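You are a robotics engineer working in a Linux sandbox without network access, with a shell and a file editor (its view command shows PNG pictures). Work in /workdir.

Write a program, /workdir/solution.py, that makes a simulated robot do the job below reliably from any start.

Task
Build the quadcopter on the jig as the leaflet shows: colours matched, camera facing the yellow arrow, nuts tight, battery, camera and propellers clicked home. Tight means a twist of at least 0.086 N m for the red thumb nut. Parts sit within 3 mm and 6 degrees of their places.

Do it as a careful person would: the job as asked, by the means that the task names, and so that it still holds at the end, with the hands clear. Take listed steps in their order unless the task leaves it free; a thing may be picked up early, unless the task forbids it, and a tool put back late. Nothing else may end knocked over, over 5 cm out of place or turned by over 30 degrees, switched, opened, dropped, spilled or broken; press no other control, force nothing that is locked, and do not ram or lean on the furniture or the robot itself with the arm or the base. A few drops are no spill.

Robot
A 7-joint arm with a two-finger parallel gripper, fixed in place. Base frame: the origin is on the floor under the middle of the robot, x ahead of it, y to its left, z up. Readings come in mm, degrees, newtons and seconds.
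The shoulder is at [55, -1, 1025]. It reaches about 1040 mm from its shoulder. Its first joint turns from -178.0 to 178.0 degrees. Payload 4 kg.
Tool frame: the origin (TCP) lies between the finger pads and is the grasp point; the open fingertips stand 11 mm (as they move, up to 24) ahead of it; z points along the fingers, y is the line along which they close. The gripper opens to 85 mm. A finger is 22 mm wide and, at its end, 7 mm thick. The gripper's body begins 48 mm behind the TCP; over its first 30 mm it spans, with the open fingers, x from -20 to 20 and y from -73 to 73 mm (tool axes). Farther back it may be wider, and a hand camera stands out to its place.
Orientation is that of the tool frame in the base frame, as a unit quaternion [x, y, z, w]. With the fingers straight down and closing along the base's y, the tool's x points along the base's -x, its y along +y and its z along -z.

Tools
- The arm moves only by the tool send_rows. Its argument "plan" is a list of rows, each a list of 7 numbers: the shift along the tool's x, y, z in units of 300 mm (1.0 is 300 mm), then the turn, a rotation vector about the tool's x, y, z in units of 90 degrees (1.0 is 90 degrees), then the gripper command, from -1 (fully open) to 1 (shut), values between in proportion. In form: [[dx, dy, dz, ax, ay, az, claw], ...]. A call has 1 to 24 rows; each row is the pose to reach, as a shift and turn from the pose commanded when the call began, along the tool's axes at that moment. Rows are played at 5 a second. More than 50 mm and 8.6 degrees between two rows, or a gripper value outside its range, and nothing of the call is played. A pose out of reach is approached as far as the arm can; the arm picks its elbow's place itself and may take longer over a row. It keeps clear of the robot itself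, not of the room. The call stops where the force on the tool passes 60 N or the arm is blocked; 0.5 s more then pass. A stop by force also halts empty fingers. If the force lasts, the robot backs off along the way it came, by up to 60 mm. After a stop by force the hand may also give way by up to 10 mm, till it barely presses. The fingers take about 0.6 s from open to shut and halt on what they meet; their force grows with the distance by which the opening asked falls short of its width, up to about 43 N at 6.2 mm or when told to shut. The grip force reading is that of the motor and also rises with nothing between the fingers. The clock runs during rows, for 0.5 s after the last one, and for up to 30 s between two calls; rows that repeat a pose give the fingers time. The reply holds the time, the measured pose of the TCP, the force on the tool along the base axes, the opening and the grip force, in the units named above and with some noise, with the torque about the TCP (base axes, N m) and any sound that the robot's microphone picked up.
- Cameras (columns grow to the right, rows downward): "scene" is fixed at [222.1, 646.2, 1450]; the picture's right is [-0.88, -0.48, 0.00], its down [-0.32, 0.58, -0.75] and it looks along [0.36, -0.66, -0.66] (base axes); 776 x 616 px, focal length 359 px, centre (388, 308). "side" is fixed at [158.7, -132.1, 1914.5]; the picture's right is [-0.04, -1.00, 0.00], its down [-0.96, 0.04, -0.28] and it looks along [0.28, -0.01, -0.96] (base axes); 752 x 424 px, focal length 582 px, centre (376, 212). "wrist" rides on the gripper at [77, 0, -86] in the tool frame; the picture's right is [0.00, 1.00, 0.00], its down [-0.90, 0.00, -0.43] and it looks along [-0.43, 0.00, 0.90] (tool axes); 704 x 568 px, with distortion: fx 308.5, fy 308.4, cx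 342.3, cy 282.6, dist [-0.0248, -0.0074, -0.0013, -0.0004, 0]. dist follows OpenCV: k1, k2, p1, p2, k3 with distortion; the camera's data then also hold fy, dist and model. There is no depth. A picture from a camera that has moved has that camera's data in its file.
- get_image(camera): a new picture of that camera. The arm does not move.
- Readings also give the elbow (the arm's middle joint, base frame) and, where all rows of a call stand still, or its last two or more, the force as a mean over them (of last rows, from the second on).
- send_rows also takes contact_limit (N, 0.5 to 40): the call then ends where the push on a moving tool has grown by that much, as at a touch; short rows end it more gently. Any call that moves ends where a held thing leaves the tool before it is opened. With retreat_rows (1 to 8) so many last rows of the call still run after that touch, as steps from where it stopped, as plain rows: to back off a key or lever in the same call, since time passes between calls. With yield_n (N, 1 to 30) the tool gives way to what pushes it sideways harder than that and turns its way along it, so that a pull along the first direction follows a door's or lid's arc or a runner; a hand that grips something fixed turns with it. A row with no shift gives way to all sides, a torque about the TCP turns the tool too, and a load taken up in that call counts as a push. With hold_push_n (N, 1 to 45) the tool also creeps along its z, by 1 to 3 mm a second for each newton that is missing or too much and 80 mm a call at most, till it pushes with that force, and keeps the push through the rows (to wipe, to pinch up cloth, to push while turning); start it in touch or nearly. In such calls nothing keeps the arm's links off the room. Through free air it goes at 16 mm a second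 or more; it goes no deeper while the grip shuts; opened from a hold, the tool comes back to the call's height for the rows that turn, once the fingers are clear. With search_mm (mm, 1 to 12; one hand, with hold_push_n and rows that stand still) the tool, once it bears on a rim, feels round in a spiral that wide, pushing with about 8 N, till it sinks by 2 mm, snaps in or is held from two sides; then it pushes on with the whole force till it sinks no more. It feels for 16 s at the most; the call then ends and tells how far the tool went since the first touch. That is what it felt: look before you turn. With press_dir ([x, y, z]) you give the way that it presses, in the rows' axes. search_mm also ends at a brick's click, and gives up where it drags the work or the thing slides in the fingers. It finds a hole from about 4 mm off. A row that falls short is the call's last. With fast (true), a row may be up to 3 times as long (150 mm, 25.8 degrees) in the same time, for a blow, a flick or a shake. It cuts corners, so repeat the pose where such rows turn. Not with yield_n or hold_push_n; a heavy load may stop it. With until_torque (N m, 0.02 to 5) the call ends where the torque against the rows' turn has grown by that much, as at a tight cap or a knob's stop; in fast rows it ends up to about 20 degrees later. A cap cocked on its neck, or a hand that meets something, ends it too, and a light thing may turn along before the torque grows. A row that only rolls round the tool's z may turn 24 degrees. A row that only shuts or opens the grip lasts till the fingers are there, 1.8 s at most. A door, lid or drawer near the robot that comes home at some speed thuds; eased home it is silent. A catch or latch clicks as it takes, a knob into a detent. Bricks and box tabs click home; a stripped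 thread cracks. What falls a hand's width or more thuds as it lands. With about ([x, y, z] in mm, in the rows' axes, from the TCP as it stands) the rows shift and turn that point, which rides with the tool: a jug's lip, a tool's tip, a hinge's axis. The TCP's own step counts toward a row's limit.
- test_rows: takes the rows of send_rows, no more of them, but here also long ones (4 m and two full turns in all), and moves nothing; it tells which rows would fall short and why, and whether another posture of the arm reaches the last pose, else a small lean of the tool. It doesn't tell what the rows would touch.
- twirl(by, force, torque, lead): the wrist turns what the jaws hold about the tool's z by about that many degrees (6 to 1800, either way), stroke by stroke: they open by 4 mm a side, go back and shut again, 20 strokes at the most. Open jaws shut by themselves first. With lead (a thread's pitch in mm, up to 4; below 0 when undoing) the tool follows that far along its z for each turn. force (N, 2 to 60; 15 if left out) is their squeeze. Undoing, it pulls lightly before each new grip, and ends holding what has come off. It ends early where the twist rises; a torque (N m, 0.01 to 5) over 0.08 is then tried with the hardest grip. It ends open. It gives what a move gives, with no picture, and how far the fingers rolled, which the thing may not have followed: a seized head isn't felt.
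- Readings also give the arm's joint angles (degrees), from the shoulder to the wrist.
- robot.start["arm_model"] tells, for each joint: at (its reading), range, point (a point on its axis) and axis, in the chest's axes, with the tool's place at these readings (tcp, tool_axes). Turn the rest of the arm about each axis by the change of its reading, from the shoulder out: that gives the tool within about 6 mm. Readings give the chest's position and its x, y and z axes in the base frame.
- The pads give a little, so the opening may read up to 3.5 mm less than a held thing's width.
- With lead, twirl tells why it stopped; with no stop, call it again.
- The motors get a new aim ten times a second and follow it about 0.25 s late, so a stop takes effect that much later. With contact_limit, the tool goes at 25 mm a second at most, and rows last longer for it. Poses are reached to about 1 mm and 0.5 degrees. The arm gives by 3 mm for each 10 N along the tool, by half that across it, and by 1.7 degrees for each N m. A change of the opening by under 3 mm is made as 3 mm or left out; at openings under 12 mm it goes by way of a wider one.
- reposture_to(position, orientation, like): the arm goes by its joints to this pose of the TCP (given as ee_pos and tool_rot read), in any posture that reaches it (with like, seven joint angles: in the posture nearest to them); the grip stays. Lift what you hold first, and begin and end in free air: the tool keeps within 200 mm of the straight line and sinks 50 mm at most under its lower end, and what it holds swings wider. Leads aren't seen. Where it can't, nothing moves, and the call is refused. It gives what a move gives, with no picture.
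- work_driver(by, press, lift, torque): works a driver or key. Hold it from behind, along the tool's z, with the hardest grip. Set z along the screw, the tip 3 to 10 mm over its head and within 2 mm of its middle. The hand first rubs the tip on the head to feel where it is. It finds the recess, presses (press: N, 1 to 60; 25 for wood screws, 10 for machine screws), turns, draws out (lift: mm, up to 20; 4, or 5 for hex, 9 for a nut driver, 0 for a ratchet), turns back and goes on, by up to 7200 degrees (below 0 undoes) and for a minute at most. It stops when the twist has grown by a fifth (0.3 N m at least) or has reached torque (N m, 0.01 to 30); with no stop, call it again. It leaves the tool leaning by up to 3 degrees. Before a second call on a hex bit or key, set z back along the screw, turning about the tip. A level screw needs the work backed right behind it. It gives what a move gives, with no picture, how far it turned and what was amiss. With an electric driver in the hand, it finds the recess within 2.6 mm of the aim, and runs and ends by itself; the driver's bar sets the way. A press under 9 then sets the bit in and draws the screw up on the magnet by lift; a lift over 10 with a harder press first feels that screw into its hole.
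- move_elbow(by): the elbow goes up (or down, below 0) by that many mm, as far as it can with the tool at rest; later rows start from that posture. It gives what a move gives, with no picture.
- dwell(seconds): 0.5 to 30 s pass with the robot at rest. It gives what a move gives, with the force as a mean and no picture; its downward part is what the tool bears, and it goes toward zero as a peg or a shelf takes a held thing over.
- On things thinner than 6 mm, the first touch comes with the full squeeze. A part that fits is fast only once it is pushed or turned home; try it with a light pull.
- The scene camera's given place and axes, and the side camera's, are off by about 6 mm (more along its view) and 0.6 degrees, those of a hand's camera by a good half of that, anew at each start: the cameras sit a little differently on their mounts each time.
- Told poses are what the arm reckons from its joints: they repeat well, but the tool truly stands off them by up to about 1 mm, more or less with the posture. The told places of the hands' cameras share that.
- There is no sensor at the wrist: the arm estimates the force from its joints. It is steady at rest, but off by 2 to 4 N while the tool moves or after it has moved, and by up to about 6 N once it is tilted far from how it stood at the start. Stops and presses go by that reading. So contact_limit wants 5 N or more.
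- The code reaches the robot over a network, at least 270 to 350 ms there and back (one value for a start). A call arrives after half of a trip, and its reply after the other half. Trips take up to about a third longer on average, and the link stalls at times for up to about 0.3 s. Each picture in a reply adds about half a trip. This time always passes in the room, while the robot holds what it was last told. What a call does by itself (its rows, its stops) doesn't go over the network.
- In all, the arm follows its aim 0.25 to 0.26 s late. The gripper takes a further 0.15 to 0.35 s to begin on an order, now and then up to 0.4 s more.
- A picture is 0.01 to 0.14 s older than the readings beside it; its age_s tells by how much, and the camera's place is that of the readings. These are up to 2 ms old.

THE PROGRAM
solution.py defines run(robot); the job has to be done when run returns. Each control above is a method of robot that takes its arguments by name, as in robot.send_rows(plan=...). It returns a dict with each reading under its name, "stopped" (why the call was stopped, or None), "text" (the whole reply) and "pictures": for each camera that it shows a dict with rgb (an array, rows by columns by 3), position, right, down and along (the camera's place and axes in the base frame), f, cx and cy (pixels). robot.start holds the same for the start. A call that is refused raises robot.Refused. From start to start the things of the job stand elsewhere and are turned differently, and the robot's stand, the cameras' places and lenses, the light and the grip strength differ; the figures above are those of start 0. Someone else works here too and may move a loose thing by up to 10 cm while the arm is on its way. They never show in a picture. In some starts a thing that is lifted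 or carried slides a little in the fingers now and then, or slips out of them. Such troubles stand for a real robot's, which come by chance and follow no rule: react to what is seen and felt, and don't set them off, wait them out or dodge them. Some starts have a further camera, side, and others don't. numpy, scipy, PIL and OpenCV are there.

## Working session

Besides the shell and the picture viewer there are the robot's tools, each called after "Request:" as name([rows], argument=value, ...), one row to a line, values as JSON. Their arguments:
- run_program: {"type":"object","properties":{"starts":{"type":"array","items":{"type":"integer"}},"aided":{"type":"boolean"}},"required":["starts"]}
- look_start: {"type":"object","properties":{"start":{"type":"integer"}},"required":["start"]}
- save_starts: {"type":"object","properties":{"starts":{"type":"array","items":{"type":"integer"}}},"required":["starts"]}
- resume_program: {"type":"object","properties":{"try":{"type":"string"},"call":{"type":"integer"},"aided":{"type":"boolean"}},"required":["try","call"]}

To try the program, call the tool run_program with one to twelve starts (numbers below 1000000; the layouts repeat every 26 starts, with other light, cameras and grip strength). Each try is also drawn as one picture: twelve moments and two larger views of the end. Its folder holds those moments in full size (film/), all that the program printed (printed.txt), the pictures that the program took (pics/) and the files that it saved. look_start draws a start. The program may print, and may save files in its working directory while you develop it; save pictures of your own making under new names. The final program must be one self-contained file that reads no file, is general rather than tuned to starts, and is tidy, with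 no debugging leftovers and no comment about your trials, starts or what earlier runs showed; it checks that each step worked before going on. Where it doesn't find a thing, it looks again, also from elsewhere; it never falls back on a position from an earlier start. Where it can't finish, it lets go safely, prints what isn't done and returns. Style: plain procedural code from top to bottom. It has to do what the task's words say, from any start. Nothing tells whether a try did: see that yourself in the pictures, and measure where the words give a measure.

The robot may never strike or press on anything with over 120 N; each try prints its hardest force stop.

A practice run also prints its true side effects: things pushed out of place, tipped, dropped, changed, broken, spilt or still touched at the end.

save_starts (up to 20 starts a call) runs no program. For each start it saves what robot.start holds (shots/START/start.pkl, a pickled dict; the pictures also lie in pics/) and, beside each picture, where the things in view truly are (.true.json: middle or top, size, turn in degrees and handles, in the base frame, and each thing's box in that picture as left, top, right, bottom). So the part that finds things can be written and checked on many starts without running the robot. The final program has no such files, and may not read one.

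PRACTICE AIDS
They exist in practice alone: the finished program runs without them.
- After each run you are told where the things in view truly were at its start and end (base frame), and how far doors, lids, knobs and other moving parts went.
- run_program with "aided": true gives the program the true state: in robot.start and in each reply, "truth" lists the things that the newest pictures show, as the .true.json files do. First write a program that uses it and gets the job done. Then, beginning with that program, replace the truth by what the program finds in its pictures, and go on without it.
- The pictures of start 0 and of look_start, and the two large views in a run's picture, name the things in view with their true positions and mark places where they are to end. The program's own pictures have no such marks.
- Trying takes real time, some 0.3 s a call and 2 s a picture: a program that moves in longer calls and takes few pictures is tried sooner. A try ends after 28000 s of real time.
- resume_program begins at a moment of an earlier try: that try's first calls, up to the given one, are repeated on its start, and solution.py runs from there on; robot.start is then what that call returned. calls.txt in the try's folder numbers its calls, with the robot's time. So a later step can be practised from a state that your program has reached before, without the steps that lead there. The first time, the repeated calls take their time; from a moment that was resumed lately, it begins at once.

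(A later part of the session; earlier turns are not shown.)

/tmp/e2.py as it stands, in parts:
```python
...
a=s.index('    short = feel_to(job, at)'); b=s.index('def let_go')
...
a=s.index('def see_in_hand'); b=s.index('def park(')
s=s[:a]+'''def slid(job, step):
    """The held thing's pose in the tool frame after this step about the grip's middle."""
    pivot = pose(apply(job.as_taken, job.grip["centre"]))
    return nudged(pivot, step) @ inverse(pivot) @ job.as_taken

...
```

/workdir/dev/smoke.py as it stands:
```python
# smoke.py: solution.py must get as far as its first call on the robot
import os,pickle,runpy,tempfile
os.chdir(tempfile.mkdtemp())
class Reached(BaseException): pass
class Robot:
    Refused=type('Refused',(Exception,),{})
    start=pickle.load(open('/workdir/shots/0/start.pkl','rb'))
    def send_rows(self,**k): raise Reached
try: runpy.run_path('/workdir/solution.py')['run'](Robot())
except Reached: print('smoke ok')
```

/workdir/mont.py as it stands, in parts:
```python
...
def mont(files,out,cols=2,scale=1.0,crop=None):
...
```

View /workdir/runs/033_start194/film.png

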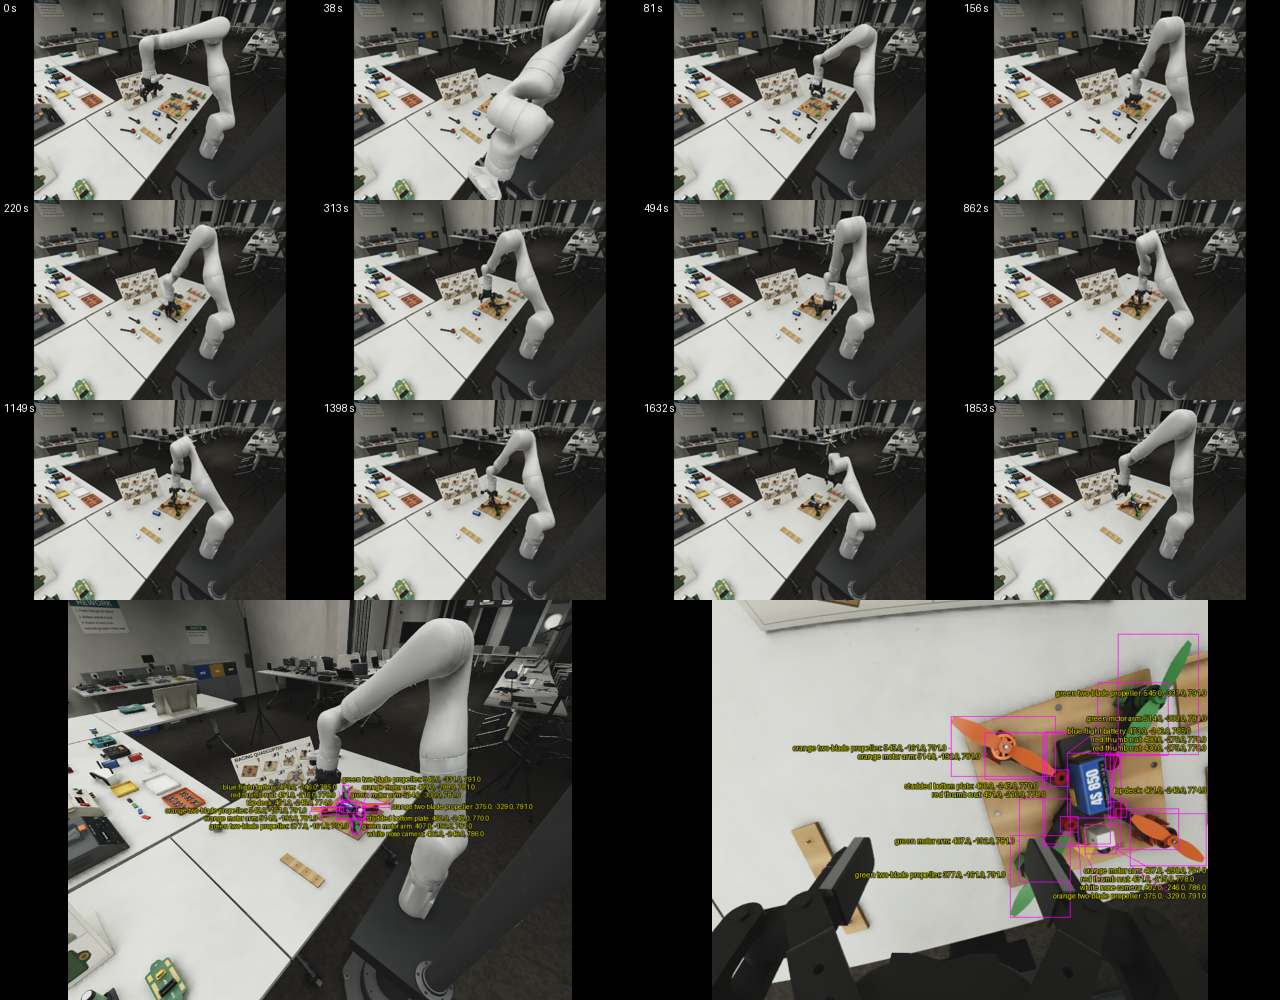

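```bash
cd /workdir && cat build.py; python build.py final && python dev/smoke.py; grep -n "log(\|log_\|DEBUG\|traceback\|#D\|open(\|pickle\|truth\|import " solution.py; awk 'length>140' solution.py | wc -l; python - <<'EOF'
import ast,re,builtins
src=open('/workdir/solution.py').read(); tree=ast.parse(src)
defs={n.name for n in ast.walk(tree) if isinstance(n,ast.FunctionDef)}
stores={n.id for n in ast.walk(tree) if isinstance(n,ast.Name) and isinstance(n.ctx,ast.Store)}
loads={n.id for n in ast.walk(tree) if isinstance(n,ast.Name) and isinstance(n.ctx,ast.Load)}
args={a.arg for n in ast.walk(tree) if isinstance(n,ast.arguments) for a in n.args+n.kwonlyargs+[x for x in (n.vararg,n.kwarg) if x]}
imps={(a.asname or a.name) for n in ast.walk(tree) if isinstance(n,(ast.Import,ast.ImportFrom)) for a in n.names}
print('unused',(defs|stores|imps)-loads-{'_','run'}); print('undefined',loads-defs-stores-args-imps-set(dir(builtins))-{'trouble'})
for f in ast.walk(tree):
    if isinstance(f,ast.FunctionDef):
        st={n.id for n in ast.walk(f) if isinstance(n,ast.Name) and isinstance(n.ctx,ast.Store)}|{a.arg for a in f.args.args}; ld={n.id for n in ast.walk(f) if isinstance(n,ast.Name) and isinstance(n.ctx,ast.Load)}
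        if st-ld-{'_'}: print(f.name,st-ld-{'_'})
EOF
grep -n "#" solution.py | grep -v "^[0-9]*:# -----" | cut -c1-170; sed -n '/^def fit_pose/,/^def best_views/p;/^def locate/,/^# ---/p;/^def take_stock/,/^def check_neigh/p' solution.py
```

```text
import glob,sys,re
final='final' in sys.argv[1:]
text='\n\n'.join(open(f).read() for f in sorted(glob.glob('/workdir/src/*.py')))
if final:
    text=''.join(l for l in text.splitlines(True) if not l.rstrip().endswith('#D'))
else:
    text+='\n\n'+open('/workdir/dev/hooks.py').read()
    for f in sys.argv[1:]: text+='\n\n'+open(f).read()
open('/workdir/solution.py','w').write(text)
compile(text,'solution.py','exec'); print(text.count('\n'),'lines')
1824 lines
smoke ok
6:import functools
7:import itertools
8:from types import SimpleNamespace
10:import cv2
11:import numpy as np
12:from scipy.ndimage import distance_transform_edt
13:from scipy.spatial import ConvexHull, cKDTree
14:from scipy.spatial.transform import Rotation
0
unused set()
undefined set()
568:PRINTED = {"blue": 35, "wood": 13}  # paints that bear print, and its width in pixels
1118:LEAST_BITE = 3.2  # mm of a face that the pads must cover, or it springs out of them
1119:FITS = ((9.0, 2.5, 0.0), (5.0, 0.5, 2.0))  # how much wider the fingers open, room beside them, cost
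1296:SURE, SEEN = 0.5, 0.3  # shares of a thing's outline that lie on edges in the pictures
1574:TWIST = 0.18  # N m, twice what counts as tight
1575:THREAD = 2160  # degrees that a nut turns on its way down
1576:FORCES = (12, 22, 33, 45)  # N
1577:SINK = 0.8  # mm that the fingers may have to go lower than reckoned
1756:    # A propeller looks the same from both sides, but clicks home only the right way up.
1771:# The leaflet's steps: the part, the step whose part bears it (0 is the jig), and its seat there.
def fit_pose(kind, views, T, spread, spans, others=()):
    """The pose near T that fits the pictures' edges, and the share of its outline that they bear out.

    The arm's own errors may set the first two pictures a little apart, across the line between them."""
    shape = kind["shape"]
    near = [o for o in others
            if np.linalg.norm((o["pose"] - T)[:3, 3]) < o["kind"]["shape"]["radius"] + shape["radius"] + 30]
    cameras = [inverse(view["pose"]) for view in views]
    blockers = [[(o["kind"]["shape"], camera @ o["pose"]) for o in near] for camera in cameras]
    rays = [(view["pose"] - T)[:3, 3] for view in views[:2]]
    errors = np.outer((0.5, -0.5, 0), unit(np.cross(rays[0], rays[-1])) if rays else UP)
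    x, support = fit_edges(lambda U, k: outline(views[k], shape, U, blockers[k]), views,
                           lambda x, k: cameras[k] @ pose(x[6] * errors[k]) @ nudged(T, x[:6]), (*spread, 1.0), spans)
    return nudged(T, x[:6]), support


def best_views(views, point, count):
def locate(kind, views, others, area, lies, expected=()):
    """The best pose of such a thing over the area and how well the edges bear it out; None if there is none."""
    best = (0.0, None, 0.0)
    for T in list(expected) + [guess[1] for guess in guesses(kind, lies, views, others, area, 6 if len(lies) == 1 else 3)]:
        near = best_views(views, T[:3, 3], 3)
        T, support = refine(kind, near, T, others)
        _, lie, _ = levelled(kind, T)
        maps = {paint: [paint_map(view, paint, others) for view in near] for paint, _, _ in lie["probes"]}
        score = colour_scores(near, maps, lie["probes"], (T @ inverse(lie["pose"]))[None])[0]
        afloat = np.abs(lowest(kind["shape"], T) - TABLE - np.array(kind["heights"])).min()
        sunk = in_the_way(kind["shape"], lifted(T, 3), [other for other in others if other["name"] == "jig"], -1.5)
        merit = support * min(score + 0.3, 0.75) * (0.5 if sunk else 1 - min(0.015 * afloat ** 2, 0.15))
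        if merit > best[0]:
            best = (merit, T, support)
    return best[1:]


# ---------------------------------------------------------------- reach and room
def take_stock(job):
    """Finds all loose parts in the pictures of the whole table, and goes to look at those that show only faintly."""
    area = patch(job.bench, -590, 590, -360, 215, 3.5)
    loose, faint = [thing for thing in job.things if not thing["placed"]], []
    for thing in loose:
        thing["pose"] = None
    for thing in loose:
        T, support = find(job, thing, job.survey, area)
        if support > SEEN:
            thing["pose"] = T
        elif support:
            faint.append((thing, T))
    for thing, T in faint:
        thing["pose"] = T
        try:
            inspect(job, thing)
        except (RuntimeError, job.robot.Refused) as trouble:
            print("Looking closer:", trouble)
    job.lost = False


def next_part(job, name):
    """The loose part of this kind that lies nearest to the jig. Looks over the table again if none is known, or any was lost."""
    for offset_angle in (12, -6, None):
        known = [thing for thing in others(job) if thing["name"] == name and not thing["placed"]]
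        if known and not job.lost:
            return min(known, key=lambda thing: apart(thing["pose"], job.jig["pose"])[0] * (not thing["dropped"]))
        if offset_angle is not None:
            set_gap(job, OPEN)
            job.survey = survey(job, offset_angle)
            take_stock(job)
    raise LookupError(f"no {name} is to be seen")


def check_neighbours(job, thing, views):
```

```bash
cd /workdir && cp solution.py dev/solution_final_034.py && md5sum solution.py
```

```text
a759815c876df5d827a32c7ee62eedf3  solution.py
```

Request:
run_program(starts=[182,183,185,188,189,190,193,195,196,199,200,202])

```text
start 182: the program ran to its end; ended at 1663 s after 575 calls; force stops 0; side effects: none; picture: runs/034_start182/film.png
truly, at the start (base frame, mm): studded bottom plate middle [504.0, -300.0, 765.0], turned 10.0 degrees; green motor arm middle [379.0, 97.0, 758.0], turned -169.0 degrees; orange motor arm middle [617.0, 4.0, 758.0], turned 127.0 degrees; green motor arm middle [310.0, -140.0, 758.0], turned -77.0 degrees; orange motor arm middle [461.0, 364.0, 758.0], turned -81.0 degrees; top deck middle [616.0, -322.0, 758.0], turned -1.0 degrees; red thumb nut middle [625.0, 170.0, 747.0], turned -16.0 degrees; red thumb nut middle [411.0, -57.0, 756.0], turned 11.0 degrees; red thumb nut middle [356.0, 332.0, 747.0], turned 62.0 degrees; red thumb nut middle [350.0, 5.0, 747.0], turned -108.0 degrees; blue flight battery middle [618.0, -187.0, 753.0], turned -4.0 degrees; white nose camera middle [506.0, 124.0, 750.0], turned 160.0 degrees; green two-blade propeller middle [478.0, -596.0, 764.0], turned -49.0 degrees; orange two-blade propeller middle [525.0, -561.0, 764.0], turned -56.0 degrees; green two-blade propeller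 middle [617.0, -491.0, 764.0], turned -51.0 degrees; orange two-blade propeller middle [571.0, -526.0, 764.0], turned -58.0 degrees
truly, at the end (base frame, mm): studded bottom plate middle [461.0, -146.0, 770.0], turned 90.0 degrees; green motor arm middle [515.0, -199.0, 781.0], turned -45.0 degrees; orange motor arm middle [407.0, -199.0, 781.0], turned -135.0 degrees; green motor arm middle [408.0, -92.0, 781.0], turned 134.0 degrees; orange motor arm middle [514.0, -93.0, 781.0], turned 45.0 degrees; top deck middle [461.0, -146.0, 774.0], turned -90.0 degrees; red thumb nut middle [490.0, -176.0, 778.0], turned -70.0 degrees; red thumb nut middle [431.0, -115.0, 778.0], turned 67.0 degrees; red thumb nut middle [491.0, -116.0, 778.0], turned -34.0 degrees; red thumb nut middle [430.0, -175.0, 778.0], turned 134.0 degrees; blue flight battery middle [473.0, -146.0, 785.0], turned 90.0 degrees; white nose camera middle [402.0, -146.0, 786.0], turned -89.0 degrees; green two-blade propeller middle [546.0, -231.0, 791.0], turned -47.0 degrees; orange two-blade propeller middle [545.0, -61.0, 791.0], turned 47.0 degrees; green two-blade propeller middle [377.0, -61.0, 791.0], turned -47.0 degrees; orange two-blade propeller middle [376.0, -230.0, 791.0], turned 47.0 degrees
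The quadcopter is built.

start 183: the program ran to its end; ended at 1678 s after 594 calls; force stops 0; side effects: none; picture: runs/034_start183/film.png
truly, at the start (base frame, mm): studded bottom plate middle [447.0, 119.0, 767.0], turned 15.0 degrees; green motor arm middle [146.0, 425.0, 758.0], turned 146.0 degrees; orange motor arm middle [256.0, 395.0, 758.0], turned 39.0 degrees; green motor arm middle [251.0, 522.0, 758.0], turned -94.0 degrees; orange motor arm middle [153.0, 762.0, 758.0], turned 1.0 degrees; top deck middle [576.0, 291.0, 762.0], turned 167.0 degrees; red thumb nut middle [298.0, 673.0, 747.0], turned 104.0 degrees; red thumb nut middle [450.0, 738.0, 747.0], turned -40.0 degrees; red thumb nut middle [-1.0, 628.0, 747.0], turned -51.0 degrees; red thumb nut middle [180.0, 472.0, 747.0], turned -80.0 degrees; blue flight battery middle [356.0, 571.0, 753.0], turned -62.0 degrees; white nose camera middle [38.0, 604.0, 750.0], turned -158.0 degrees; green two-blade propeller middle [698.0, 114.0, 764.0], turned -54.0 degrees; orange two-blade propeller middle [747.0, 144.0, 764.0], turned -61.0 degrees; green two-blade propeller middle [846.0, 205.0, 764.0], turned -56.0 degrees; orange two-blade propeller middle [796.0, 175.0, 764.0], turned -63.0 degrees
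truly, at the end (base frame, mm): studded bottom plate middle [428.0, 365.0, 770.0], turned -46.0 degrees; green motor arm middle [504.0, 364.0, 781.0], turned 0.0 degrees; orange motor arm middle [428.0, 288.0, 781.0], turned -91.0 degrees; green motor arm middle [353.0, 365.0, 781.0], turned 180.0 degrees; orange motor arm middle [429.0, 440.0, 781.0], turned 90.0 degrees; top deck middle [429.0, 365.0, 774.0], turned -45.0 degrees; red thumb nut middle [428.0, 322.0, 778.0], turned 143.0 degrees; red thumb nut middle [471.0, 364.0, 778.0], turned -6.0 degrees; red thumb nut middle [429.0, 407.0, 778.0], turned -140.0 degrees; red thumb nut middle [386.0, 365.0, 778.0], turned 172.0 degrees; blue flight battery middle [438.0, 374.0, 785.0], turned -45.0 degrees; white nose camera middle [387.0, 324.0, 786.0], turned -45.0 degrees; green two-blade propeller middle [309.0, 365.0, 791.0], turned -1.0 degrees; orange two-blade propeller middle [427.0, 244.0, 791.0], turned 91.0 degrees; green two-blade propeller middle [549.0, 364.0, 791.0], turned -2.0 degrees; orange two-blade propeller middle [428.0, 485.0, 791.0], turned 93.0 degrees
The quadcopter is built.

start 185: the program ran to its end; ended at 1792 s after 653 calls; force stops 0; side effects: none; picture: runs/034_start185/film.png
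truly, at the start (base frame, mm): studded bottom plate middle [465.0, 184.0, 763.0], turned -157.0 degrees; green motor arm middle [211.0, 753.0, 758.0], turned -147.0 degrees; orange motor arm middle [33.0, 620.0, 758.0], turned -102.0 degrees; green motor arm middle [194.0, 464.0, 758.0], turned 14.0 degrees; orange motor arm middle [257.0, 257.0, 758.0], turned 133.0 degrees; top deck middle [597.0, 326.0, 758.0], turned -130.0 degrees; red thumb nut middle [297.0, 322.0, 756.0], turned 84.0 degrees; red thumb nut middle [212.0, 369.0, 747.0], turned -161.0 degrees; red thumb nut middle [425.0, 510.0, 747.0], turned 21.0 degrees; red thumb nut middle [336.0, 485.0, 747.0], turned 41.0 degrees; blue flight battery middle [115.0, 510.0, 753.0], turned -43.0 degrees; white nose camera middle [247.0, 607.0, 750.0], turned 127.0 degrees; green two-blade propeller middle [603.0, 14.0, 764.0], turned -40.0 degrees; orange two-blade propeller middle [643.0, 56.0, 764.0], turned -47.0 degrees; green two-blade propeller middle [723.0, 140.0, 764.0], turned -42.0 degrees; orange two-blade propeller middle [683.0, 98.0, 764.0], turned -49.0 degrees
truly, at the end (base frame, mm): studded bottom plate middle [393.0, 329.0, 770.0], turned 135.0 degrees; green motor arm middle [469.0, 329.0, 781.0], turned 0.0 degrees; orange motor arm middle [393.0, 404.0, 781.0], turned 90.0 degrees; green motor arm middle [317.0, 329.0, 781.0], turned 180.0 degrees; orange motor arm middle [392.0, 254.0, 781.0], turned -90.0 degrees; top deck middle [393.0, 329.0, 774.0], turned -45.0 degrees; red thumb nut middle [393.0, 372.0, 778.0], turned 110.0 degrees; red thumb nut middle [435.0, 329.0, 778.0], turned 132.0 degrees; red thumb nut middle [392.0, 287.0, 778.0], turned 76.0 degrees; red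 thumb nut middle [350.0, 330.0, 778.0], turned -68.0 degrees; blue flight battery middle [402.0, 337.0, 785.0], turned -45.0 degrees; white nose camera middle [351.0, 287.0, 786.0], turned -45.0 degrees; green two-blade propeller middle [273.0, 329.0, 791.0], turned -1.0 degrees; orange two-blade propeller middle [392.0, 210.0, 791.0], turned 91.0 degrees; green two-blade propeller middle [513.0, 329.0, 791.0], turned -1.0 degrees; orange two-blade propeller middle [392.0, 449.0, 791.0], turned 92.0 degrees
Trying again: the nut was in the way
Trying again: the camera has slid in the fingers
The quadcopter is built.

start 188: the program ran to its end; ended at 1749 s after 646 calls; force stops 0; side effects: none; picture: runs/034_start188/film.png
truly, at the start (base frame, mm): studded bottom plate middle [516.0, 62.0, 764.0], turned -119.0 degrees; green motor arm middle [235.0, 299.0, 758.0], turned -21.0 degrees; orange motor arm middle [358.0, 481.0, 758.0], turned 128.0 degrees; green motor arm middle [326.0, 423.0, 758.0], turned 141.0 degrees; orange motor arm middle [248.0, 403.0, 758.0], turned 148.0 degrees; top deck middle [647.0, 176.0, 749.0], turned 144.0 degrees; red thumb nut middle [514.0, 573.0, 747.0], turned -32.0 degrees; red thumb nut middle [58.0, 439.0, 747.0], turned 148.0 degrees; red thumb nut middle [558.0, 669.0, 747.0], turned 167.0 degrees; red thumb nut middle [303.0, 656.0, 747.0], turned 169.0 degrees; blue flight battery middle [439.0, 516.0, 753.0], turned -52.0 degrees; white nose camera middle [521.0, 432.0, 750.0], turned 22.0 degrees; green two-blade propeller middle [697.0, -11.0, 764.0], turned -64.0 degrees; orange two-blade propeller middle [751.0, 10.0, 764.0], turned -71.0 degrees; green two-blade propeller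 middle [859.0, 52.0, 764.0], turned -66.0 degrees; orange two-blade propeller middle [805.0, 31.0, 764.0], turned -73.0 degrees
truly, at the end (base frame, mm): studded bottom plate middle [463.0, 259.0, 770.0], turned -45.0 degrees; green motor arm middle [540.0, 259.0, 781.0], turned 0.0 degrees; orange motor arm middle [464.0, 183.0, 781.0], turned -89.0 degrees; green motor arm middle [388.0, 259.0, 781.0], turned 179.0 degrees; orange motor arm middle [463.0, 334.0, 781.0], turned 90.0 degrees; top deck middle [464.0, 259.0, 774.0], turned -45.0 degrees; red thumb nut middle [421.0, 258.0, 778.0], turned -84.0 degrees; red thumb nut middle [463.0, 301.0, 778.0], turned 86.0 degrees; red thumb nut middle [464.0, 216.0, 778.0], turned 7.0 degrees; red thumb nut middle [506.0, 259.0, 778.0], turned 82.0 degrees; blue flight battery middle [472.0, 268.0, 785.0], turned -45.0 degrees; white nose camera middle [422.0, 217.0, 786.0], turned -44.0 degrees; green two-blade propeller middle [344.0, 259.0, 791.0], turned -2.0 degrees; orange two-blade propeller middle [464.0, 139.0, 791.0], turned 92.0 degrees; green two-blade propeller middle [584.0, 259.0, 791.0], turned -2.0 degrees; orange two-blade propeller middle [463.0, 378.0, 791.0], turned 92.0 degrees
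Trying again: the green arm has slid in the fingers
Trying again: the camera has slid in the fingers
The quadcopter is built.

start 189: the program ran to its end; ended at 1755 s after 633 calls; force stops 0; side effects: none; picture: runs/034_start189/film.png
truly, at the start (base frame, mm): studded bottom plate middle [317.0, -104.0, 756.0], turned -156.0 degrees; green motor arm middle [305.0, 84.0, 758.0], turned 60.0 degrees; orange motor arm middle [546.0, 372.0, 758.0], turned -164.0 degrees; green motor arm middle [537.0, 158.0, 758.0], turned -1.0 degrees; orange motor arm middle [391.0, 141.0, 758.0], turned 93.0 degrees; top deck middle [571.0, -247.0, 763.0], turned 82.0 degrees; red thumb nut middle [376.0, 230.0, 747.0], turned -85.0 degrees; red thumb nut middle [580.0, 102.0, 747.0], turned 39.0 degrees; red thumb nut middle [549.0, 46.0, 747.0], turned -163.0 degrees; red thumb nut middle [500.0, -19.0, 756.0], turned 10.0 degrees; blue flight battery middle [617.0, 3.0, 753.0], turned 169.0 degrees; white nose camera middle [311.0, 361.0, 750.0], turned 101.0 degrees; green two-blade propeller middle [337.0, -470.0, 764.0], turned -85.0 degrees; orange two-blade propeller middle [395.0, -469.0, 764.0], turned -92.0 degrees; green two-blade propeller middle [511.0, -466.0, 764.0], turned -87.0 degrees; orange two-blade propeller middle [453.0, -468.0, 764.0], turned -94.0 degrees
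truly, at the end (base frame, mm): studded bottom plate middle [461.0, -96.0, 770.0], turned -90.0 degrees; green motor arm middle [407.0, -42.0, 781.0], turned 135.0 degrees; orange motor arm middle [513.0, -42.0, 781.0], turned 45.0 degrees; green motor arm middle [515.0, -149.0, 781.0], turned -45.0 degrees; orange motor arm middle [407.0, -149.0, 781.0], turned -135.0 degrees; top deck middle [461.0, -96.0, 774.0], turned -90.0 degrees; red thumb nut middle [490.0, -66.0, 778.0], turned -147.0 degrees; red thumb nut middle [491.0, -126.0, 778.0], turned -172.0 degrees; red thumb nut middle [431.0, -126.0, 778.0], turned 69.0 degrees; red thumb nut middle [430.0, -66.0, 778.0], turned -66.0 degrees; blue flight battery middle [473.0, -96.0, 785.0], turned 91.0 degrees; white nose camera middle [402.0, -96.0, 786.0], turned -89.0 degrees; green two-blade propeller middle [546.0, -181.0, 791.0], turned -46.0 degrees; orange two-blade propeller middle [545.0, -11.0, 791.0], turned 46.0 degrees; green two-blade propeller middle [376.0, -10.0, 791.0], turned -47.0 degrees; orange two-blade propeller middle [376.0, -180.0, 791.0], turned 46.0 degrees
Trying again: the nut doesn't sit in the fingers as it should
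Trying again: no grip on the nut
The quadcopter is built.

start 190: the program ran to its end; ended at 1791 s after 627 calls; force stops 0; side effects: none; picture: runs/034_start190/film.png
truly, at the start (base frame, mm): studded bottom plate middle [585.0, 72.0, 764.0], turned 124.0 degrees; green motor arm middle [291.0, 338.0, 758.0], turned 156.0 degrees; orange motor arm middle [517.0, 473.0, 758.0], turned 43.0 degrees; green motor arm middle [395.0, 194.0, 758.0], turned 141.0 degrees; orange motor arm middle [488.0, 672.0, 758.0], turned -56.0 degrees; top deck middle [716.0, 282.0, 760.0], turned 52.0 degrees; red thumb nut middle [436.0, 360.0, 747.0], turned 113.0 degrees; red thumb nut middle [129.0, 410.0, 747.0], turned -163.0 degrees; red thumb nut middle [340.0, 415.0, 747.0], turned 57.0 degrees; red thumb nut middle [378.0, 432.0, 747.0], turned -111.0 degrees; blue flight battery middle [218.0, 568.0, 753.0], turned -20.0 degrees; white nose camera middle [153.0, 509.0, 750.0], turned -83.0 degrees; green two-blade propeller middle [773.0, -9.0, 764.0], turned -42.0 degrees; orange two-blade propeller middle [815.0, 31.0, 764.0], turned -49.0 degrees; green two-blade propeller middle [898.0, 112.0, 764.0], turned -44.0 degrees; orange two-blade propeller middle [856.0, 72.0, 764.0], turned -51.0 degrees
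truly, at the end (base frame, mm): studded bottom plate middle [534.0, 258.0, 770.0], turned 135.0 degrees; green motor arm middle [611.0, 259.0, 781.0], turned 0.0 degrees; orange motor arm middle [534.0, 183.0, 781.0], turned -90.0 degrees; green motor arm middle [458.0, 258.0, 781.0], turned 179.0 degrees; orange motor arm middle [535.0, 334.0, 781.0], turned 90.0 degrees; top deck middle [535.0, 259.0, 774.0], turned -45.0 degrees; red thumb nut middle [492.0, 258.0, 778.0], turned 99.0 degrees; red thumb nut middle [534.0, 301.0, 778.0], turned 121.0 degrees; red thumb nut middle [577.0, 258.0, 778.0], turned 14.0 degrees; red thumb nut middle [534.0, 216.0, 778.0], turned 138.0 degrees; blue flight battery middle [544.0, 267.0, 785.0], turned -45.0 degrees; white nose camera middle [493.0, 217.0, 786.0], turned -44.0 degrees; green two-blade propeller middle [414.0, 259.0, 791.0], turned -1.0 degrees; orange two-blade propeller middle [534.0, 139.0, 791.0], turned 91.0 degrees; green two-blade propeller middle [655.0, 258.0, 791.0], turned -2.0 degrees; orange two-blade propeller middle [535.0, 378.0, 791.0], turned 91.0 degrees
Trying again: the green propeller doesn't go in
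The quadcopter is built.

start 193: the program ran to its end; ended at 1750 s after 636 calls; force stops 0; side effects: none; picture: runs/034_start193/film.png
truly, at the start (base frame, mm): studded bottom plate middle [465.0, 132.0, 762.0], turned -169.0 degrees; green motor arm middle [301.0, 498.0, 758.0], turned 14.0 degrees; orange motor arm middle [199.0, 548.0, 758.0], turned -100.0 degrees; green motor arm middle [553.0, 448.0, 758.0], turned 150.0 degrees; orange motor arm middle [356.0, 676.0, 758.0], turned 110.0 degrees; top deck middle [661.0, 221.0, 763.0], turned -40.0 degrees; red thumb nut middle [267.0, 399.0, 747.0], turned 139.0 degrees; red thumb nut middle [196.0, 788.0, 747.0], turned 46.0 degrees; red thumb nut middle [125.0, 435.0, 747.0], turned -171.0 degrees; red thumb nut middle [60.0, 506.0, 747.0], turned 47.0 degrees; blue flight battery middle [460.0, 707.0, 753.0], turned 84.0 degrees; white nose camera middle [412.0, 564.0, 750.0], turned 93.0 degrees; green two-blade propeller middle [639.0, 61.0, 764.0], turned -73.0 degrees; orange two-blade propeller middle [695.0, 74.0, 764.0], turned -80.0 degrees; green two-blade propeller middle [808.0, 100.0, 764.0], turned -75.0 degrees; orange two-blade propeller middle [752.0, 87.0, 764.0], turned -82.0 degrees
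truly, at the end (base frame, mm): studded bottom plate middle [428.0, 364.0, 770.0], turned 135.0 degrees; green motor arm middle [505.0, 365.0, 781.0], turned 1.0 degrees; orange motor arm middle [428.0, 289.0, 781.0], turned -90.0 degrees; green motor arm middle [352.0, 365.0, 781.0], turned 180.0 degrees; orange motor arm middle [429.0, 440.0, 781.0], turned 90.0 degrees; top deck middle [429.0, 365.0, 774.0], turned -45.0 degrees; red thumb nut middle [386.0, 365.0, 778.0], turned 34.0 degrees; red thumb nut middle [429.0, 407.0, 778.0], turned -34.0 degrees; red thumb nut middle [428.0, 322.0, 778.0], turned -158.0 degrees; red thumb nut middle [471.0, 364.0, 778.0], turned -32.0 degrees; blue flight battery middle [437.0, 373.0, 785.0], turned 136.0 degrees; white nose camera middle [387.0, 323.0, 786.0], turned -45.0 degrees; green two-blade propeller middle [308.0, 365.0, 791.0], turned -2.0 degrees; orange two-blade propeller middle [428.0, 245.0, 791.0], turned 91.0 degrees; green two-blade propeller middle [549.0, 365.0, 791.0], turned -1.0 degrees; orange two-blade propeller middle [429.0, 484.0, 791.0], turned -89.0 degrees
Trying again: the nut doesn't sit in the fingers as it should
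The quadcopter is built.

start 195: the program ran to its end; ended at 1706 s after 600 calls; force stops 0; side effects: none; picture: runs/034_start195/film.png
truly, at the start (base frame, mm): studded bottom plate middle [335.0, -387.0, 761.0], turned -149.0 degrees; green motor arm middle [364.0, 77.0, 758.0], turned 92.0 degrees; orange motor arm middle [604.0, 32.0, 758.0], turned 85.0 degrees; green motor arm middle [442.0, -56.0, 758.0], turned 8.0 degrees; orange motor arm middle [449.0, 43.0, 758.0], turned 128.0 degrees; top deck middle [593.0, -353.0, 760.0], turned -147.0 degrees; red thumb nut middle [371.0, 262.0, 747.0], turned 136.0 degrees; red thumb nut middle [313.0, 293.0, 747.0], turned 5.0 degrees; red thumb nut middle [544.0, -191.0, 756.0], turned 169.0 degrees; red thumb nut middle [321.0, 126.0, 747.0], turned 170.0 degrees; blue flight battery middle [626.0, -152.0, 753.0], turned 142.0 degrees; white nose camera middle [608.0, 160.0, 750.0], turned -157.0 degrees; green two-blade propeller middle [378.0, -595.0, 764.0], turned -77.0 degrees; orange two-blade propeller middle [435.0, -586.0, 764.0], turned -84.0 degrees; green two-blade propeller middle [550.0, -569.0, 764.0], turned -79.0 degrees; orange two-blade propeller middle [492.0, -578.0, 764.0], turned -86.0 degrees
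truly, at the end (base frame, mm): studded bottom plate middle [461.0, -195.0, 770.0], turned -90.0 degrees; green motor arm middle [514.0, -249.0, 781.0], turned -45.0 degrees; orange motor arm middle [514.0, -142.0, 781.0], turned 45.0 degrees; green motor arm middle [408.0, -142.0, 781.0], turned 134.0 degrees; orange motor arm middle [407.0, -248.0, 781.0], turned -135.0 degrees; top deck middle [461.0, -195.0, 774.0], turned -90.0 degrees; red thumb nut middle [490.0, -226.0, 778.0], turned 43.0 degrees; red thumb nut middle [491.0, -166.0, 778.0], turned -93.0 degrees; red thumb nut middle [431.0, -165.0, 778.0], turned -107.0 degrees; red thumb nut middle [430.0, -225.0, 778.0], turned 35.0 degrees; blue flight battery middle [473.0, -195.0, 785.0], turned 91.0 degrees; white nose camera middle [402.0, -196.0, 786.0], turned -90.0 degrees; green two-blade propeller middle [546.0, -281.0, 791.0], turned -46.0 degrees; orange two-blade propeller middle [545.0, -111.0, 791.0], turned 47.0 degrees; green two-blade propeller middle [377.0, -110.0, 791.0], turned -47.0 degrees; orange two-blade propeller middle [376.0, -280.0, 791.0], turned 47.0 degrees
Trying again: the deck was in the way
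The quadcopter is built.

start 196: the program ran to its end; ended at 1745 s after 609 calls; force stops 0; side effects: none; picture: runs/034_start196/film.png
truly, at the start (base frame, mm): studded bottom plate middle [493.0, 150.0, 761.0], turned 62.0 degrees; green motor arm middle [187.0, 392.0, 758.0], turned 69.0 degrees; orange motor arm middle [62.0, 688.0, 758.0], turned -135.0 degrees; green motor arm middle [283.0, 497.0, 758.0], turned 136.0 degrees; orange motor arm middle [187.0, 566.0, 758.0], turned -144.0 degrees; top deck middle [578.0, 367.0, 751.0], turned -137.0 degrees; red thumb nut middle [338.0, 512.0, 747.0], turned -179.0 degrees; red thumb nut middle [190.0, 749.0, 747.0], turned -91.0 degrees; red thumb nut middle [272.0, 654.0, 747.0], turned 108.0 degrees; red thumb nut middle [333.0, 634.0, 747.0], turned 159.0 degrees; blue flight battery middle [488.0, 458.0, 753.0], turned -66.0 degrees; white nose camera middle [397.0, 573.0, 750.0], turned 104.0 degrees; green two-blade propeller middle [596.0, -66.0, 764.0], turned -23.0 degrees; orange two-blade propeller middle [623.0, -14.0, 764.0], turned -30.0 degrees; green two-blade propeller middle [676.0, 89.0, 764.0], turned -25.0 degrees; orange two-blade propeller middle [649.0, 38.0, 764.0], turned -32.0 degrees
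truly, at the end (base frame, mm): studded bottom plate middle [393.0, 329.0, 770.0], turned 135.0 degrees; green motor arm middle [469.0, 329.0, 781.0], turned 0.0 degrees; orange motor arm middle [393.0, 405.0, 781.0], turned 90.0 degrees; green motor arm middle [318.0, 329.0, 781.0], turned 180.0 degrees; orange motor arm middle [392.0, 254.0, 781.0], turned -90.0 degrees; top deck middle [393.0, 330.0, 774.0], turned -45.0 degrees; red thumb nut middle [350.0, 330.0, 778.0], turned 66.0 degrees; red thumb nut middle [393.0, 372.0, 778.0], turned -130.0 degrees; red thumb nut middle [435.0, 329.0, 778.0], turned 43.0 degrees; red thumb nut middle [392.0, 287.0, 778.0], turned -162.0 degrees; blue flight battery middle [402.0, 338.0, 785.0], turned -45.0 degrees; white nose camera middle [351.0, 288.0, 786.0], turned -45.0 degrees; green two-blade propeller middle [513.0, 329.0, 791.0], turned -1.0 degrees; orange two-blade propeller middle [393.0, 449.0, 791.0], turned 91.0 degrees; green two-blade propeller middle [273.0, 329.0, 791.0], turned -1.0 degrees; orange two-blade propeller middle [392.0, 210.0, 791.0], turned 91.0 degrees
Trying again: the green arm slipped out of the fingers
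The quadcopter is built.

start 199: the program ran to its end; ended at 1657 s after 570 calls; force stops 0; side effects: none; picture: runs/034_start199/film.png
truly, at the start (base frame, mm): studded bottom plate middle [478.0, 65.0, 758.0], turned 8.0 degrees; green motor arm middle [263.0, 232.0, 758.0], turned -27.0 degrees; orange motor arm middle [430.0, 400.0, 758.0], turned 145.0 degrees; green motor arm middle [368.0, 561.0, 758.0], turned -132.0 degrees; orange motor arm middle [381.0, 316.0, 758.0], turned 145.0 degrees; top deck middle [690.0, 232.0, 752.0], turned -130.0 degrees; red thumb nut middle [196.0, 533.0, 747.0], turned -146.0 degrees; red thumb nut middle [481.0, 530.0, 747.0], turned -150.0 degrees; red thumb nut middle [116.0, 414.0, 747.0], turned -57.0 degrees; red thumb nut middle [267.0, 558.0, 747.0], turned 123.0 degrees; blue flight battery middle [556.0, 505.0, 753.0], turned -54.0 degrees; white nose camera middle [294.0, 595.0, 750.0], turned -57.0 degrees; green two-blade propeller middle [776.0, -160.0, 764.0], turned -16.0 degrees; orange two-blade propeller middle [796.0, -106.0, 764.0], turned -23.0 degrees; green two-blade propeller middle [835.0, 3.0, 764.0], turned -18.0 degrees; orange two-blade propeller middle [816.0, -51.0, 764.0], turned -25.0 degrees
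truly, at the end (base frame, mm): studded bottom plate middle [534.0, 188.0, 770.0], turned -45.0 degrees; green motor arm middle [459.0, 188.0, 781.0], turned 180.0 degrees; orange motor arm middle [534.0, 263.0, 781.0], turned 90.0 degrees; green motor arm middle [611.0, 187.0, 781.0], turned 0.0 degrees; orange motor arm middle [534.0, 113.0, 781.0], turned -90.0 degrees; top deck middle [535.0, 187.0, 774.0], turned -45.0 degrees; red thumb nut middle [535.0, 230.0, 778.0], turned 128.0 degrees; red thumb nut middle [492.0, 188.0, 778.0], turned 111.0 degrees; red thumb nut middle [577.0, 188.0, 778.0], turned -137.0 degrees; red thumb nut middle [534.0, 145.0, 778.0], turned -13.0 degrees; blue flight battery middle [543.0, 196.0, 785.0], turned -45.0 degrees; white nose camera middle [492.0, 146.0, 786.0], turned -45.0 degrees; green two-blade propeller middle [655.0, 188.0, 791.0], turned -1.0 degrees; orange two-blade propeller middle [535.0, 307.0, 791.0], turned 92.0 degrees; green two-blade propeller middle [414.0, 188.0, 791.0], turned -1.0 degrees; orange two-blade propeller middle [534.0, 68.0, 791.0], turned 92.0 degrees
The quadcopter is built.

start 200: the program ran to its end; ended at 1733 s after 630 calls; force stops 0; side effects: none; picture: runs/034_start200/film.png
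truly, at the start (base frame, mm): studded bottom plate middle [486.0, 100.0, 767.0], turned 37.0 degrees; green motor arm middle [367.0, 460.0, 758.0], turned -131.0 degrees; orange motor arm middle [243.0, 326.0, 758.0], turned 37.0 degrees; green motor arm middle [448.0, 523.0, 758.0], turned 128.0 degrees; orange motor arm middle [288.0, 637.0, 758.0], turned -37.0 degrees; top deck middle [629.0, 216.0, 763.0], turned -23.0 degrees; red thumb nut middle [490.0, 665.0, 747.0], turned -38.0 degrees; red thumb nut middle [210.0, 386.0, 747.0], turned -118.0 degrees; red thumb nut middle [236.0, 546.0, 747.0], turned 177.0 degrees; red thumb nut middle [482.0, 282.0, 756.0], turned 140.0 degrees; blue flight battery middle [283.0, 471.0, 753.0], turned -42.0 degrees; white nose camera middle [214.0, 709.0, 750.0], turned -177.0 degrees; green two-blade propeller middle [670.0, -35.0, 764.0], turned -21.0 degrees; orange two-blade propeller middle [695.0, 18.0, 764.0], turned -28.0 degrees; green two-blade propeller middle [744.0, 123.0, 764.0], turned -23.0 degrees; orange two-blade propeller middle [719.0, 70.0, 764.0], turned -30.0 degrees
truly, at the end (base frame, mm): studded bottom plate middle [428.0, 294.0, 770.0], turned 135.0 degrees; green motor arm middle [352.0, 294.0, 781.0], turned 179.0 degrees; orange motor arm middle [427.0, 219.0, 781.0], turned -90.0 degrees; green motor arm middle [504.0, 294.0, 781.0], turned 0.0 degrees; orange motor arm middle [428.0, 369.0, 781.0], turned 90.0 degrees; top deck middle [429.0, 295.0, 774.0], turned -45.0 degrees; red thumb nut middle [428.0, 337.0, 778.0], turned -26.0 degrees; red thumb nut middle [428.0, 252.0, 778.0], turned 95.0 degrees; red thumb nut middle [470.0, 294.0, 778.0], turned 143.0 degrees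; red thumb nut middle [386.0, 294.0, 778.0], turned 117.0 degrees; blue flight battery middle [437.0, 303.0, 785.0], turned -45.0 degrees; white nose camera middle [387.0, 253.0, 786.0], turned -45.0 degrees; green two-blade propeller middle [549.0, 294.0, 791.0], turned -1.0 degrees; orange two-blade propeller middle [428.0, 413.0, 791.0], turned 92.0 degrees; green two-blade propeller middle [308.0, 294.0, 791.0], turned -2.0 degrees; orange two-blade propeller middle [427.0, 174.0, 791.0], turned 92.0 degrees
Trying again: the nut was in the way
The quadcopter is built.

start 202: the program ran to its end; ended at 1710 s after 594 calls; force stops 0; side effects: none; picture: runs/034_start202/film.png
truly, at the start (base frame, mm): studded bottom plate middle [496.0, 192.0, 766.0], turned -140.0 degrees; green motor arm middle [272.0, 575.0, 758.0], turned 37.0 degrees; orange motor arm middle [339.0, 782.0, 758.0], turned 17.0 degrees; green motor arm middle [140.0, 794.0, 758.0], turned -4.0 degrees; orange motor arm middle [183.0, 501.0, 758.0], turned 148.0 degrees; top deck middle [592.0, 323.0, 760.0], turned -154.0 degrees; red thumb nut middle [-2.0, 607.0, 747.0], turned 32.0 degrees; red thumb nut middle [91.0, 659.0, 747.0], turned 25.0 degrees; red thumb nut middle [354.0, 661.0, 747.0], turned -54.0 degrees; red thumb nut middle [343.0, 350.0, 756.0], turned -105.0 degrees; blue flight battery middle [407.0, 531.0, 753.0], turned -87.0 degrees; white nose camera middle [485.0, 443.0, 750.0], turned 180.0 degrees; green two-blade propeller middle [675.0, 11.0, 764.0], turned -26.0 degrees; orange two-blade propeller middle [704.0, 61.0, 764.0], turned -33.0 degrees; green two-blade propeller middle [762.0, 162.0, 764.0], turned -28.0 degrees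; orange two-blade propeller middle [733.0, 112.0, 764.0], turned -35.0 degrees
truly, at the end (base frame, mm): studded bottom plate middle [393.0, 329.0, 770.0], turned 135.0 degrees; green motor arm middle [317.0, 329.0, 781.0], turned 180.0 degrees; orange motor arm middle [393.0, 405.0, 781.0], turned 90.0 degrees; green motor arm middle [469.0, 329.0, 781.0], turned 0.0 degrees; orange motor arm middle [393.0, 253.0, 781.0], turned -90.0 degrees; top deck middle [393.0, 329.0, 774.0], turned -45.0 degrees; red thumb nut middle [393.0, 372.0, 778.0], turned -52.0 degrees; red thumb nut middle [435.0, 329.0, 778.0], turned -25.0 degrees; red thumb nut middle [392.0, 287.0, 778.0], turned -12.0 degrees; red thumb nut middle [350.0, 330.0, 778.0], turned -67.0 degrees; blue flight battery middle [402.0, 337.0, 785.0], turned -45.0 degrees; white nose camera middle [351.0, 287.0, 786.0], turned -45.0 degrees; green two-blade propeller middle [513.0, 329.0, 791.0], turned -1.0 degrees; orange two-blade propeller middle [393.0, 449.0, 791.0], turned 92.0 degrees; green two-blade propeller middle [273.0, 330.0, 791.0], turned -2.0 degrees; orange two-blade propeller middle [393.0, 209.0, 791.0], turned 92.0 degrees
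The quadcopter is built.
```

```bash
cd /workdir; md5sum solution.py runs/034_start182/solution.py; ls runs/034_start182 runs/034_start182/film; grep -n "twirl" runs/034_start182/calls.txt | head -4 | cut -c1-260; tail -3 runs/034_start182/calls.txt | cut -c1-260; for d in runs/034_start*; do echo $d twirls $(grep -c twirl $d/calls.txt) twist $(grep -c twist $d/calls.txt) snap $(grep -ci "snap\|click" $d/calls.txt) thud $(grep -ci thud $d/calls.txt) crack $(grep -ci "crack\|pop" $d/calls.txt); done
python - <<'EOF'
import glob,cv2,sys,numpy as np
sys.path.insert(0,'dev'); from mont import mont
ims=[]
for d in sorted(glob.glob('runs/034_start*')):
    f=sorted(glob.glob(d+'/pics/*_wrist.png'),key=lambda f:int(f.split('/')[-1].split('_')[0]))[-1]
    im=cv2.resize(cv2.imread(f),None,fx=.6,fy=.6,interpolation=cv2.INTER_AREA); cv2.putText(im,d[-3:],(5,22),0,.7,(0,0,255),2); ims.append(im)
mont(ims,'view/a.png',4)
EOF
```

```text
a759815c876df5d827a32c7ee62eedf3  solution.py
a759815c876df5d827a32c7ee62eedf3  runs/034_start182/solution.py
runs/034_start182:
calls.txt
film
film.png
pics
printed.txt
solution.py

runs/034_start182/film:
00_0s.png
01_36s.png
02_74s.png
03_141s.png
04_199s.png
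05_277s.png
06_382s.png
07_658s.png
08_1003s.png
09_1180s.png
10_1431s.png
11_1663s.png
231:231 463.9 s twirl
235:235 526.7 s twirl
239:239 590.0 s twirl
243:243 610.8 s twirl
573 1660.6 s send_rows
574 1660.9 s get_image
575 1662.6 s send_rows
runs/034_start182 twirls 16 twist 0 snap 0 thud 0 crack 0
runs/034_start183 twirls 15 twist 0 snap 0 thud 0 crack 0
runs/034_start185 twirls 16 twist 0 snap 0 thud 0 crack 0
runs/034_start188 twirls 16 twist 0 snap 0 thud 0 crack 0
runs/034_start189 twirls 15 twist 0 snap 0 thud 0 crack 0
runs/034_start190 twirls 16 twist 0 snap 0 thud 0 crack 0
runs/034_start193 twirls 16 twist 0 snap 0 thud 0 crack 0
runs/034_start195 twirls 16 twist 0 snap 0 thud 0 crack 0
runs/034_start196 twirls 16 twist 0 snap 0 thud 0 crack 0
runs/034_start199 twirls 16 twist 0 snap 0 thud 0 crack 0
runs/034_start200 twirls 16 twist 0 snap 0 thud 0 crack 0
runs/034_start202 twirls 15 twist 0 snap 0 thud 0 crack 0
```

View /workdir/view/a.png

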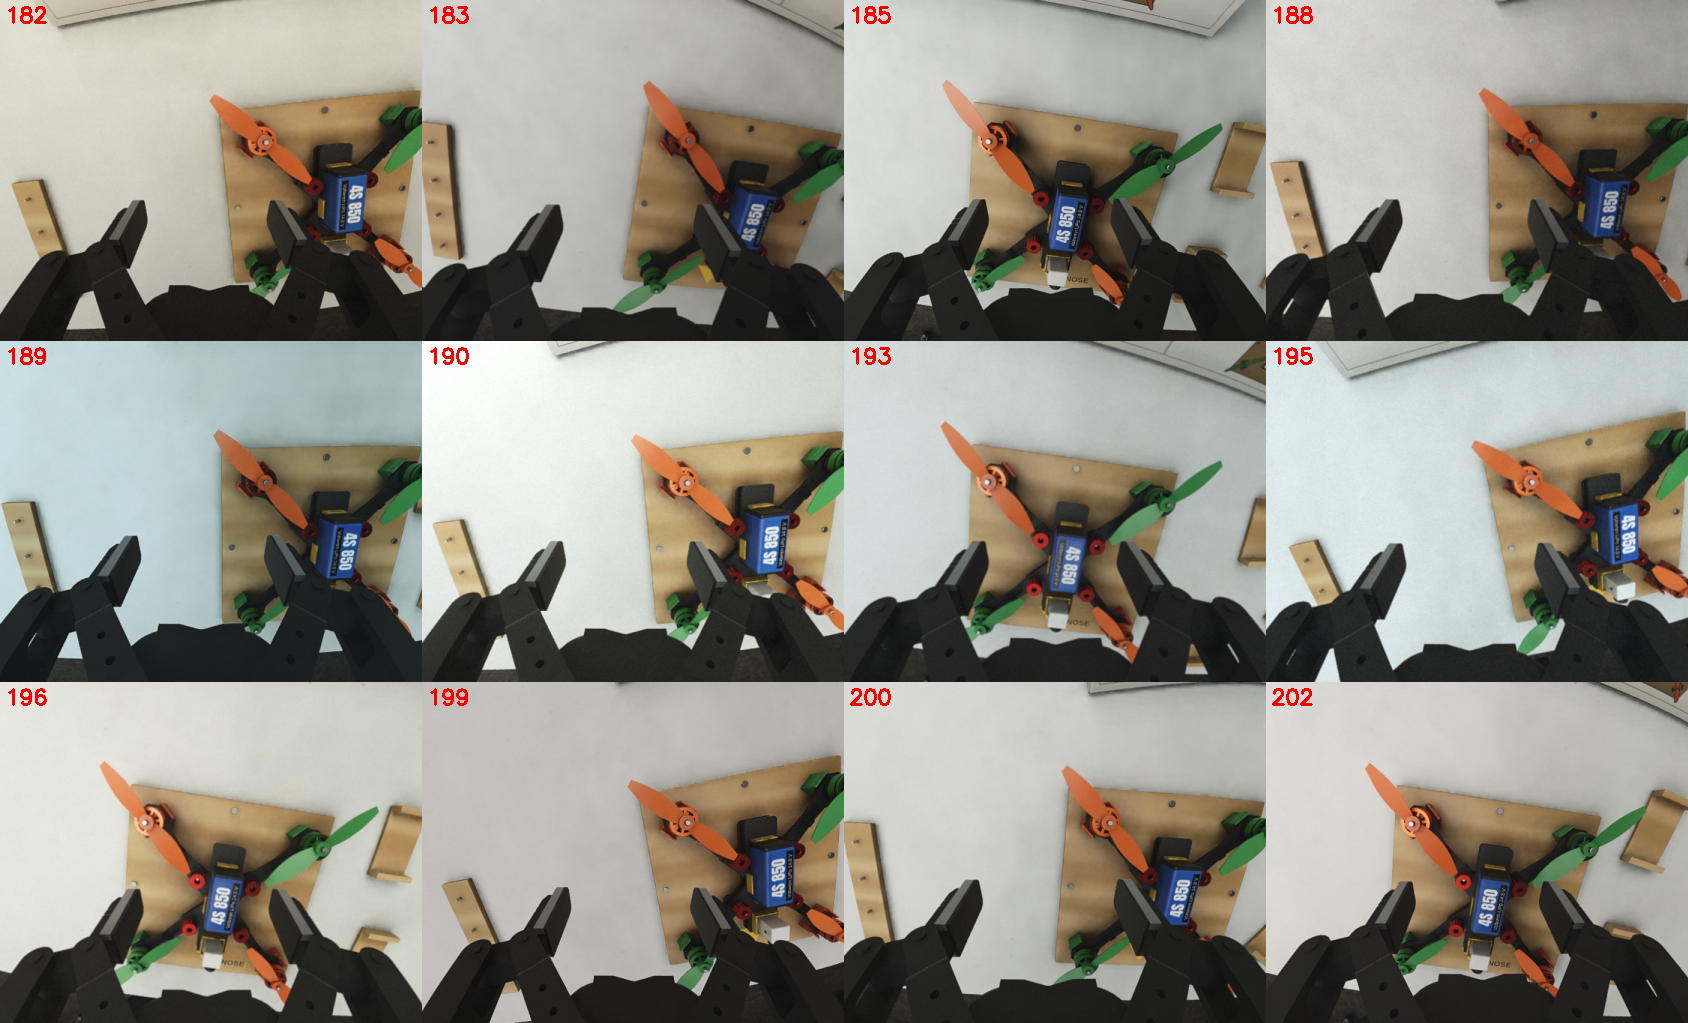

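```bash
cd /workdir && for d in runs/033_start*; do echo ${d: -3} snaps $(grep -c "'heard': '[^']*snap" $d/log.txt) pops $(grep -c "'heard': '[^']*pop" $d/log.txt) cracks $(grep -c "'heard': '[^']*crack" $d/log.txt) thuds $(grep -c "'heard': '[^']*thud" $d/log.txt) twist_stops $(grep -c "twist at the wrist" $d/log.txt); done; grep -h "twist at the wrist" runs/033_start194/log.txt | cut -c1-330; diff <(grep -v '#D$' dev/solution_033.py | head -1824) solution.py && echo "final = run 033's code without its log lines"
```

```text
178 snaps 6 pops 0 cracks 0 thuds 0 twist_stops 4
181 snaps 6 pops 0 cracks 0 thuds 0 twist_stops 4
184 snaps 6 pops 0 cracks 0 thuds 0 twist_stops 4
186 snaps 6 pops 0 cracks 0 thuds 0 twist_stops 4
187 snaps 6 pops 0 cracks 0 thuds 0 twist_stops 4
191 snaps 6 pops 0 cracks 0 thuds 0 twist_stops 4
192 snaps 6 pops 0 cracks 0 thuds 0 twist_stops 4
194 snaps 6 pops 0 cracks 0 thuds 0 twist_stops 4
197 snaps 6 pops 0 cracks 0 thuds 0 twist_stops 4
198 snaps 6 pops 0 cracks 0 thuds 0 twist_stops 4
201 snaps 7 pops 1 cracks 0 thuds 0 twist_stops 4
206 snaps 6 pops 0 cracks 0 thuds 0 twist_stops 4
   . 298 twirl<screw_home<fit_part 704.6 [430.7, -215.1, 804.6] F [1.5, 0.2, -0.8] gap 25.7 0.0 q [-37, 36, -9, 108, 9, 37, 50] the twist at the wrist rose to the torque asked for {'fingers rolled': 2.0, 'strokes': 2}
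   . 339 twirl<screw_home<fit_part 939.6 [429.3, -276.3, 804.1] F [-0.1, 1.2, -1.3] gap 25.7 0.1 q [-44, 39, -10, 102, 10, 40, 56] the twist at the wrist rose to the torque asked for {'fingers rolled': 2.0, 'strokes': 2}
   . 380 twirl<screw_home<fit_part 1169.2 [489.9, -275.7, 804.6] F [0.6, -1.7, -2.1] gap 25.7 0.0 q [-39, 43, -10, 91, 9, 46, 52] the twist at the wrist rose to the torque asked for {'fingers rolled': 2.0, 'strokes': 2}
   . 420 twirl<screw_home<fit_part 1398.0 [489.9, -215.2, 804.7] F [1.4, 0.2, 0.0] gap 25.7 0.0 q [-33, 41, -9, 98, 9, 43, 46] the twist at the wrist rose to the torque asked for {'fingers rolled': 11.0, 'strokes': 2}
final = run 033's code without its log lines
```

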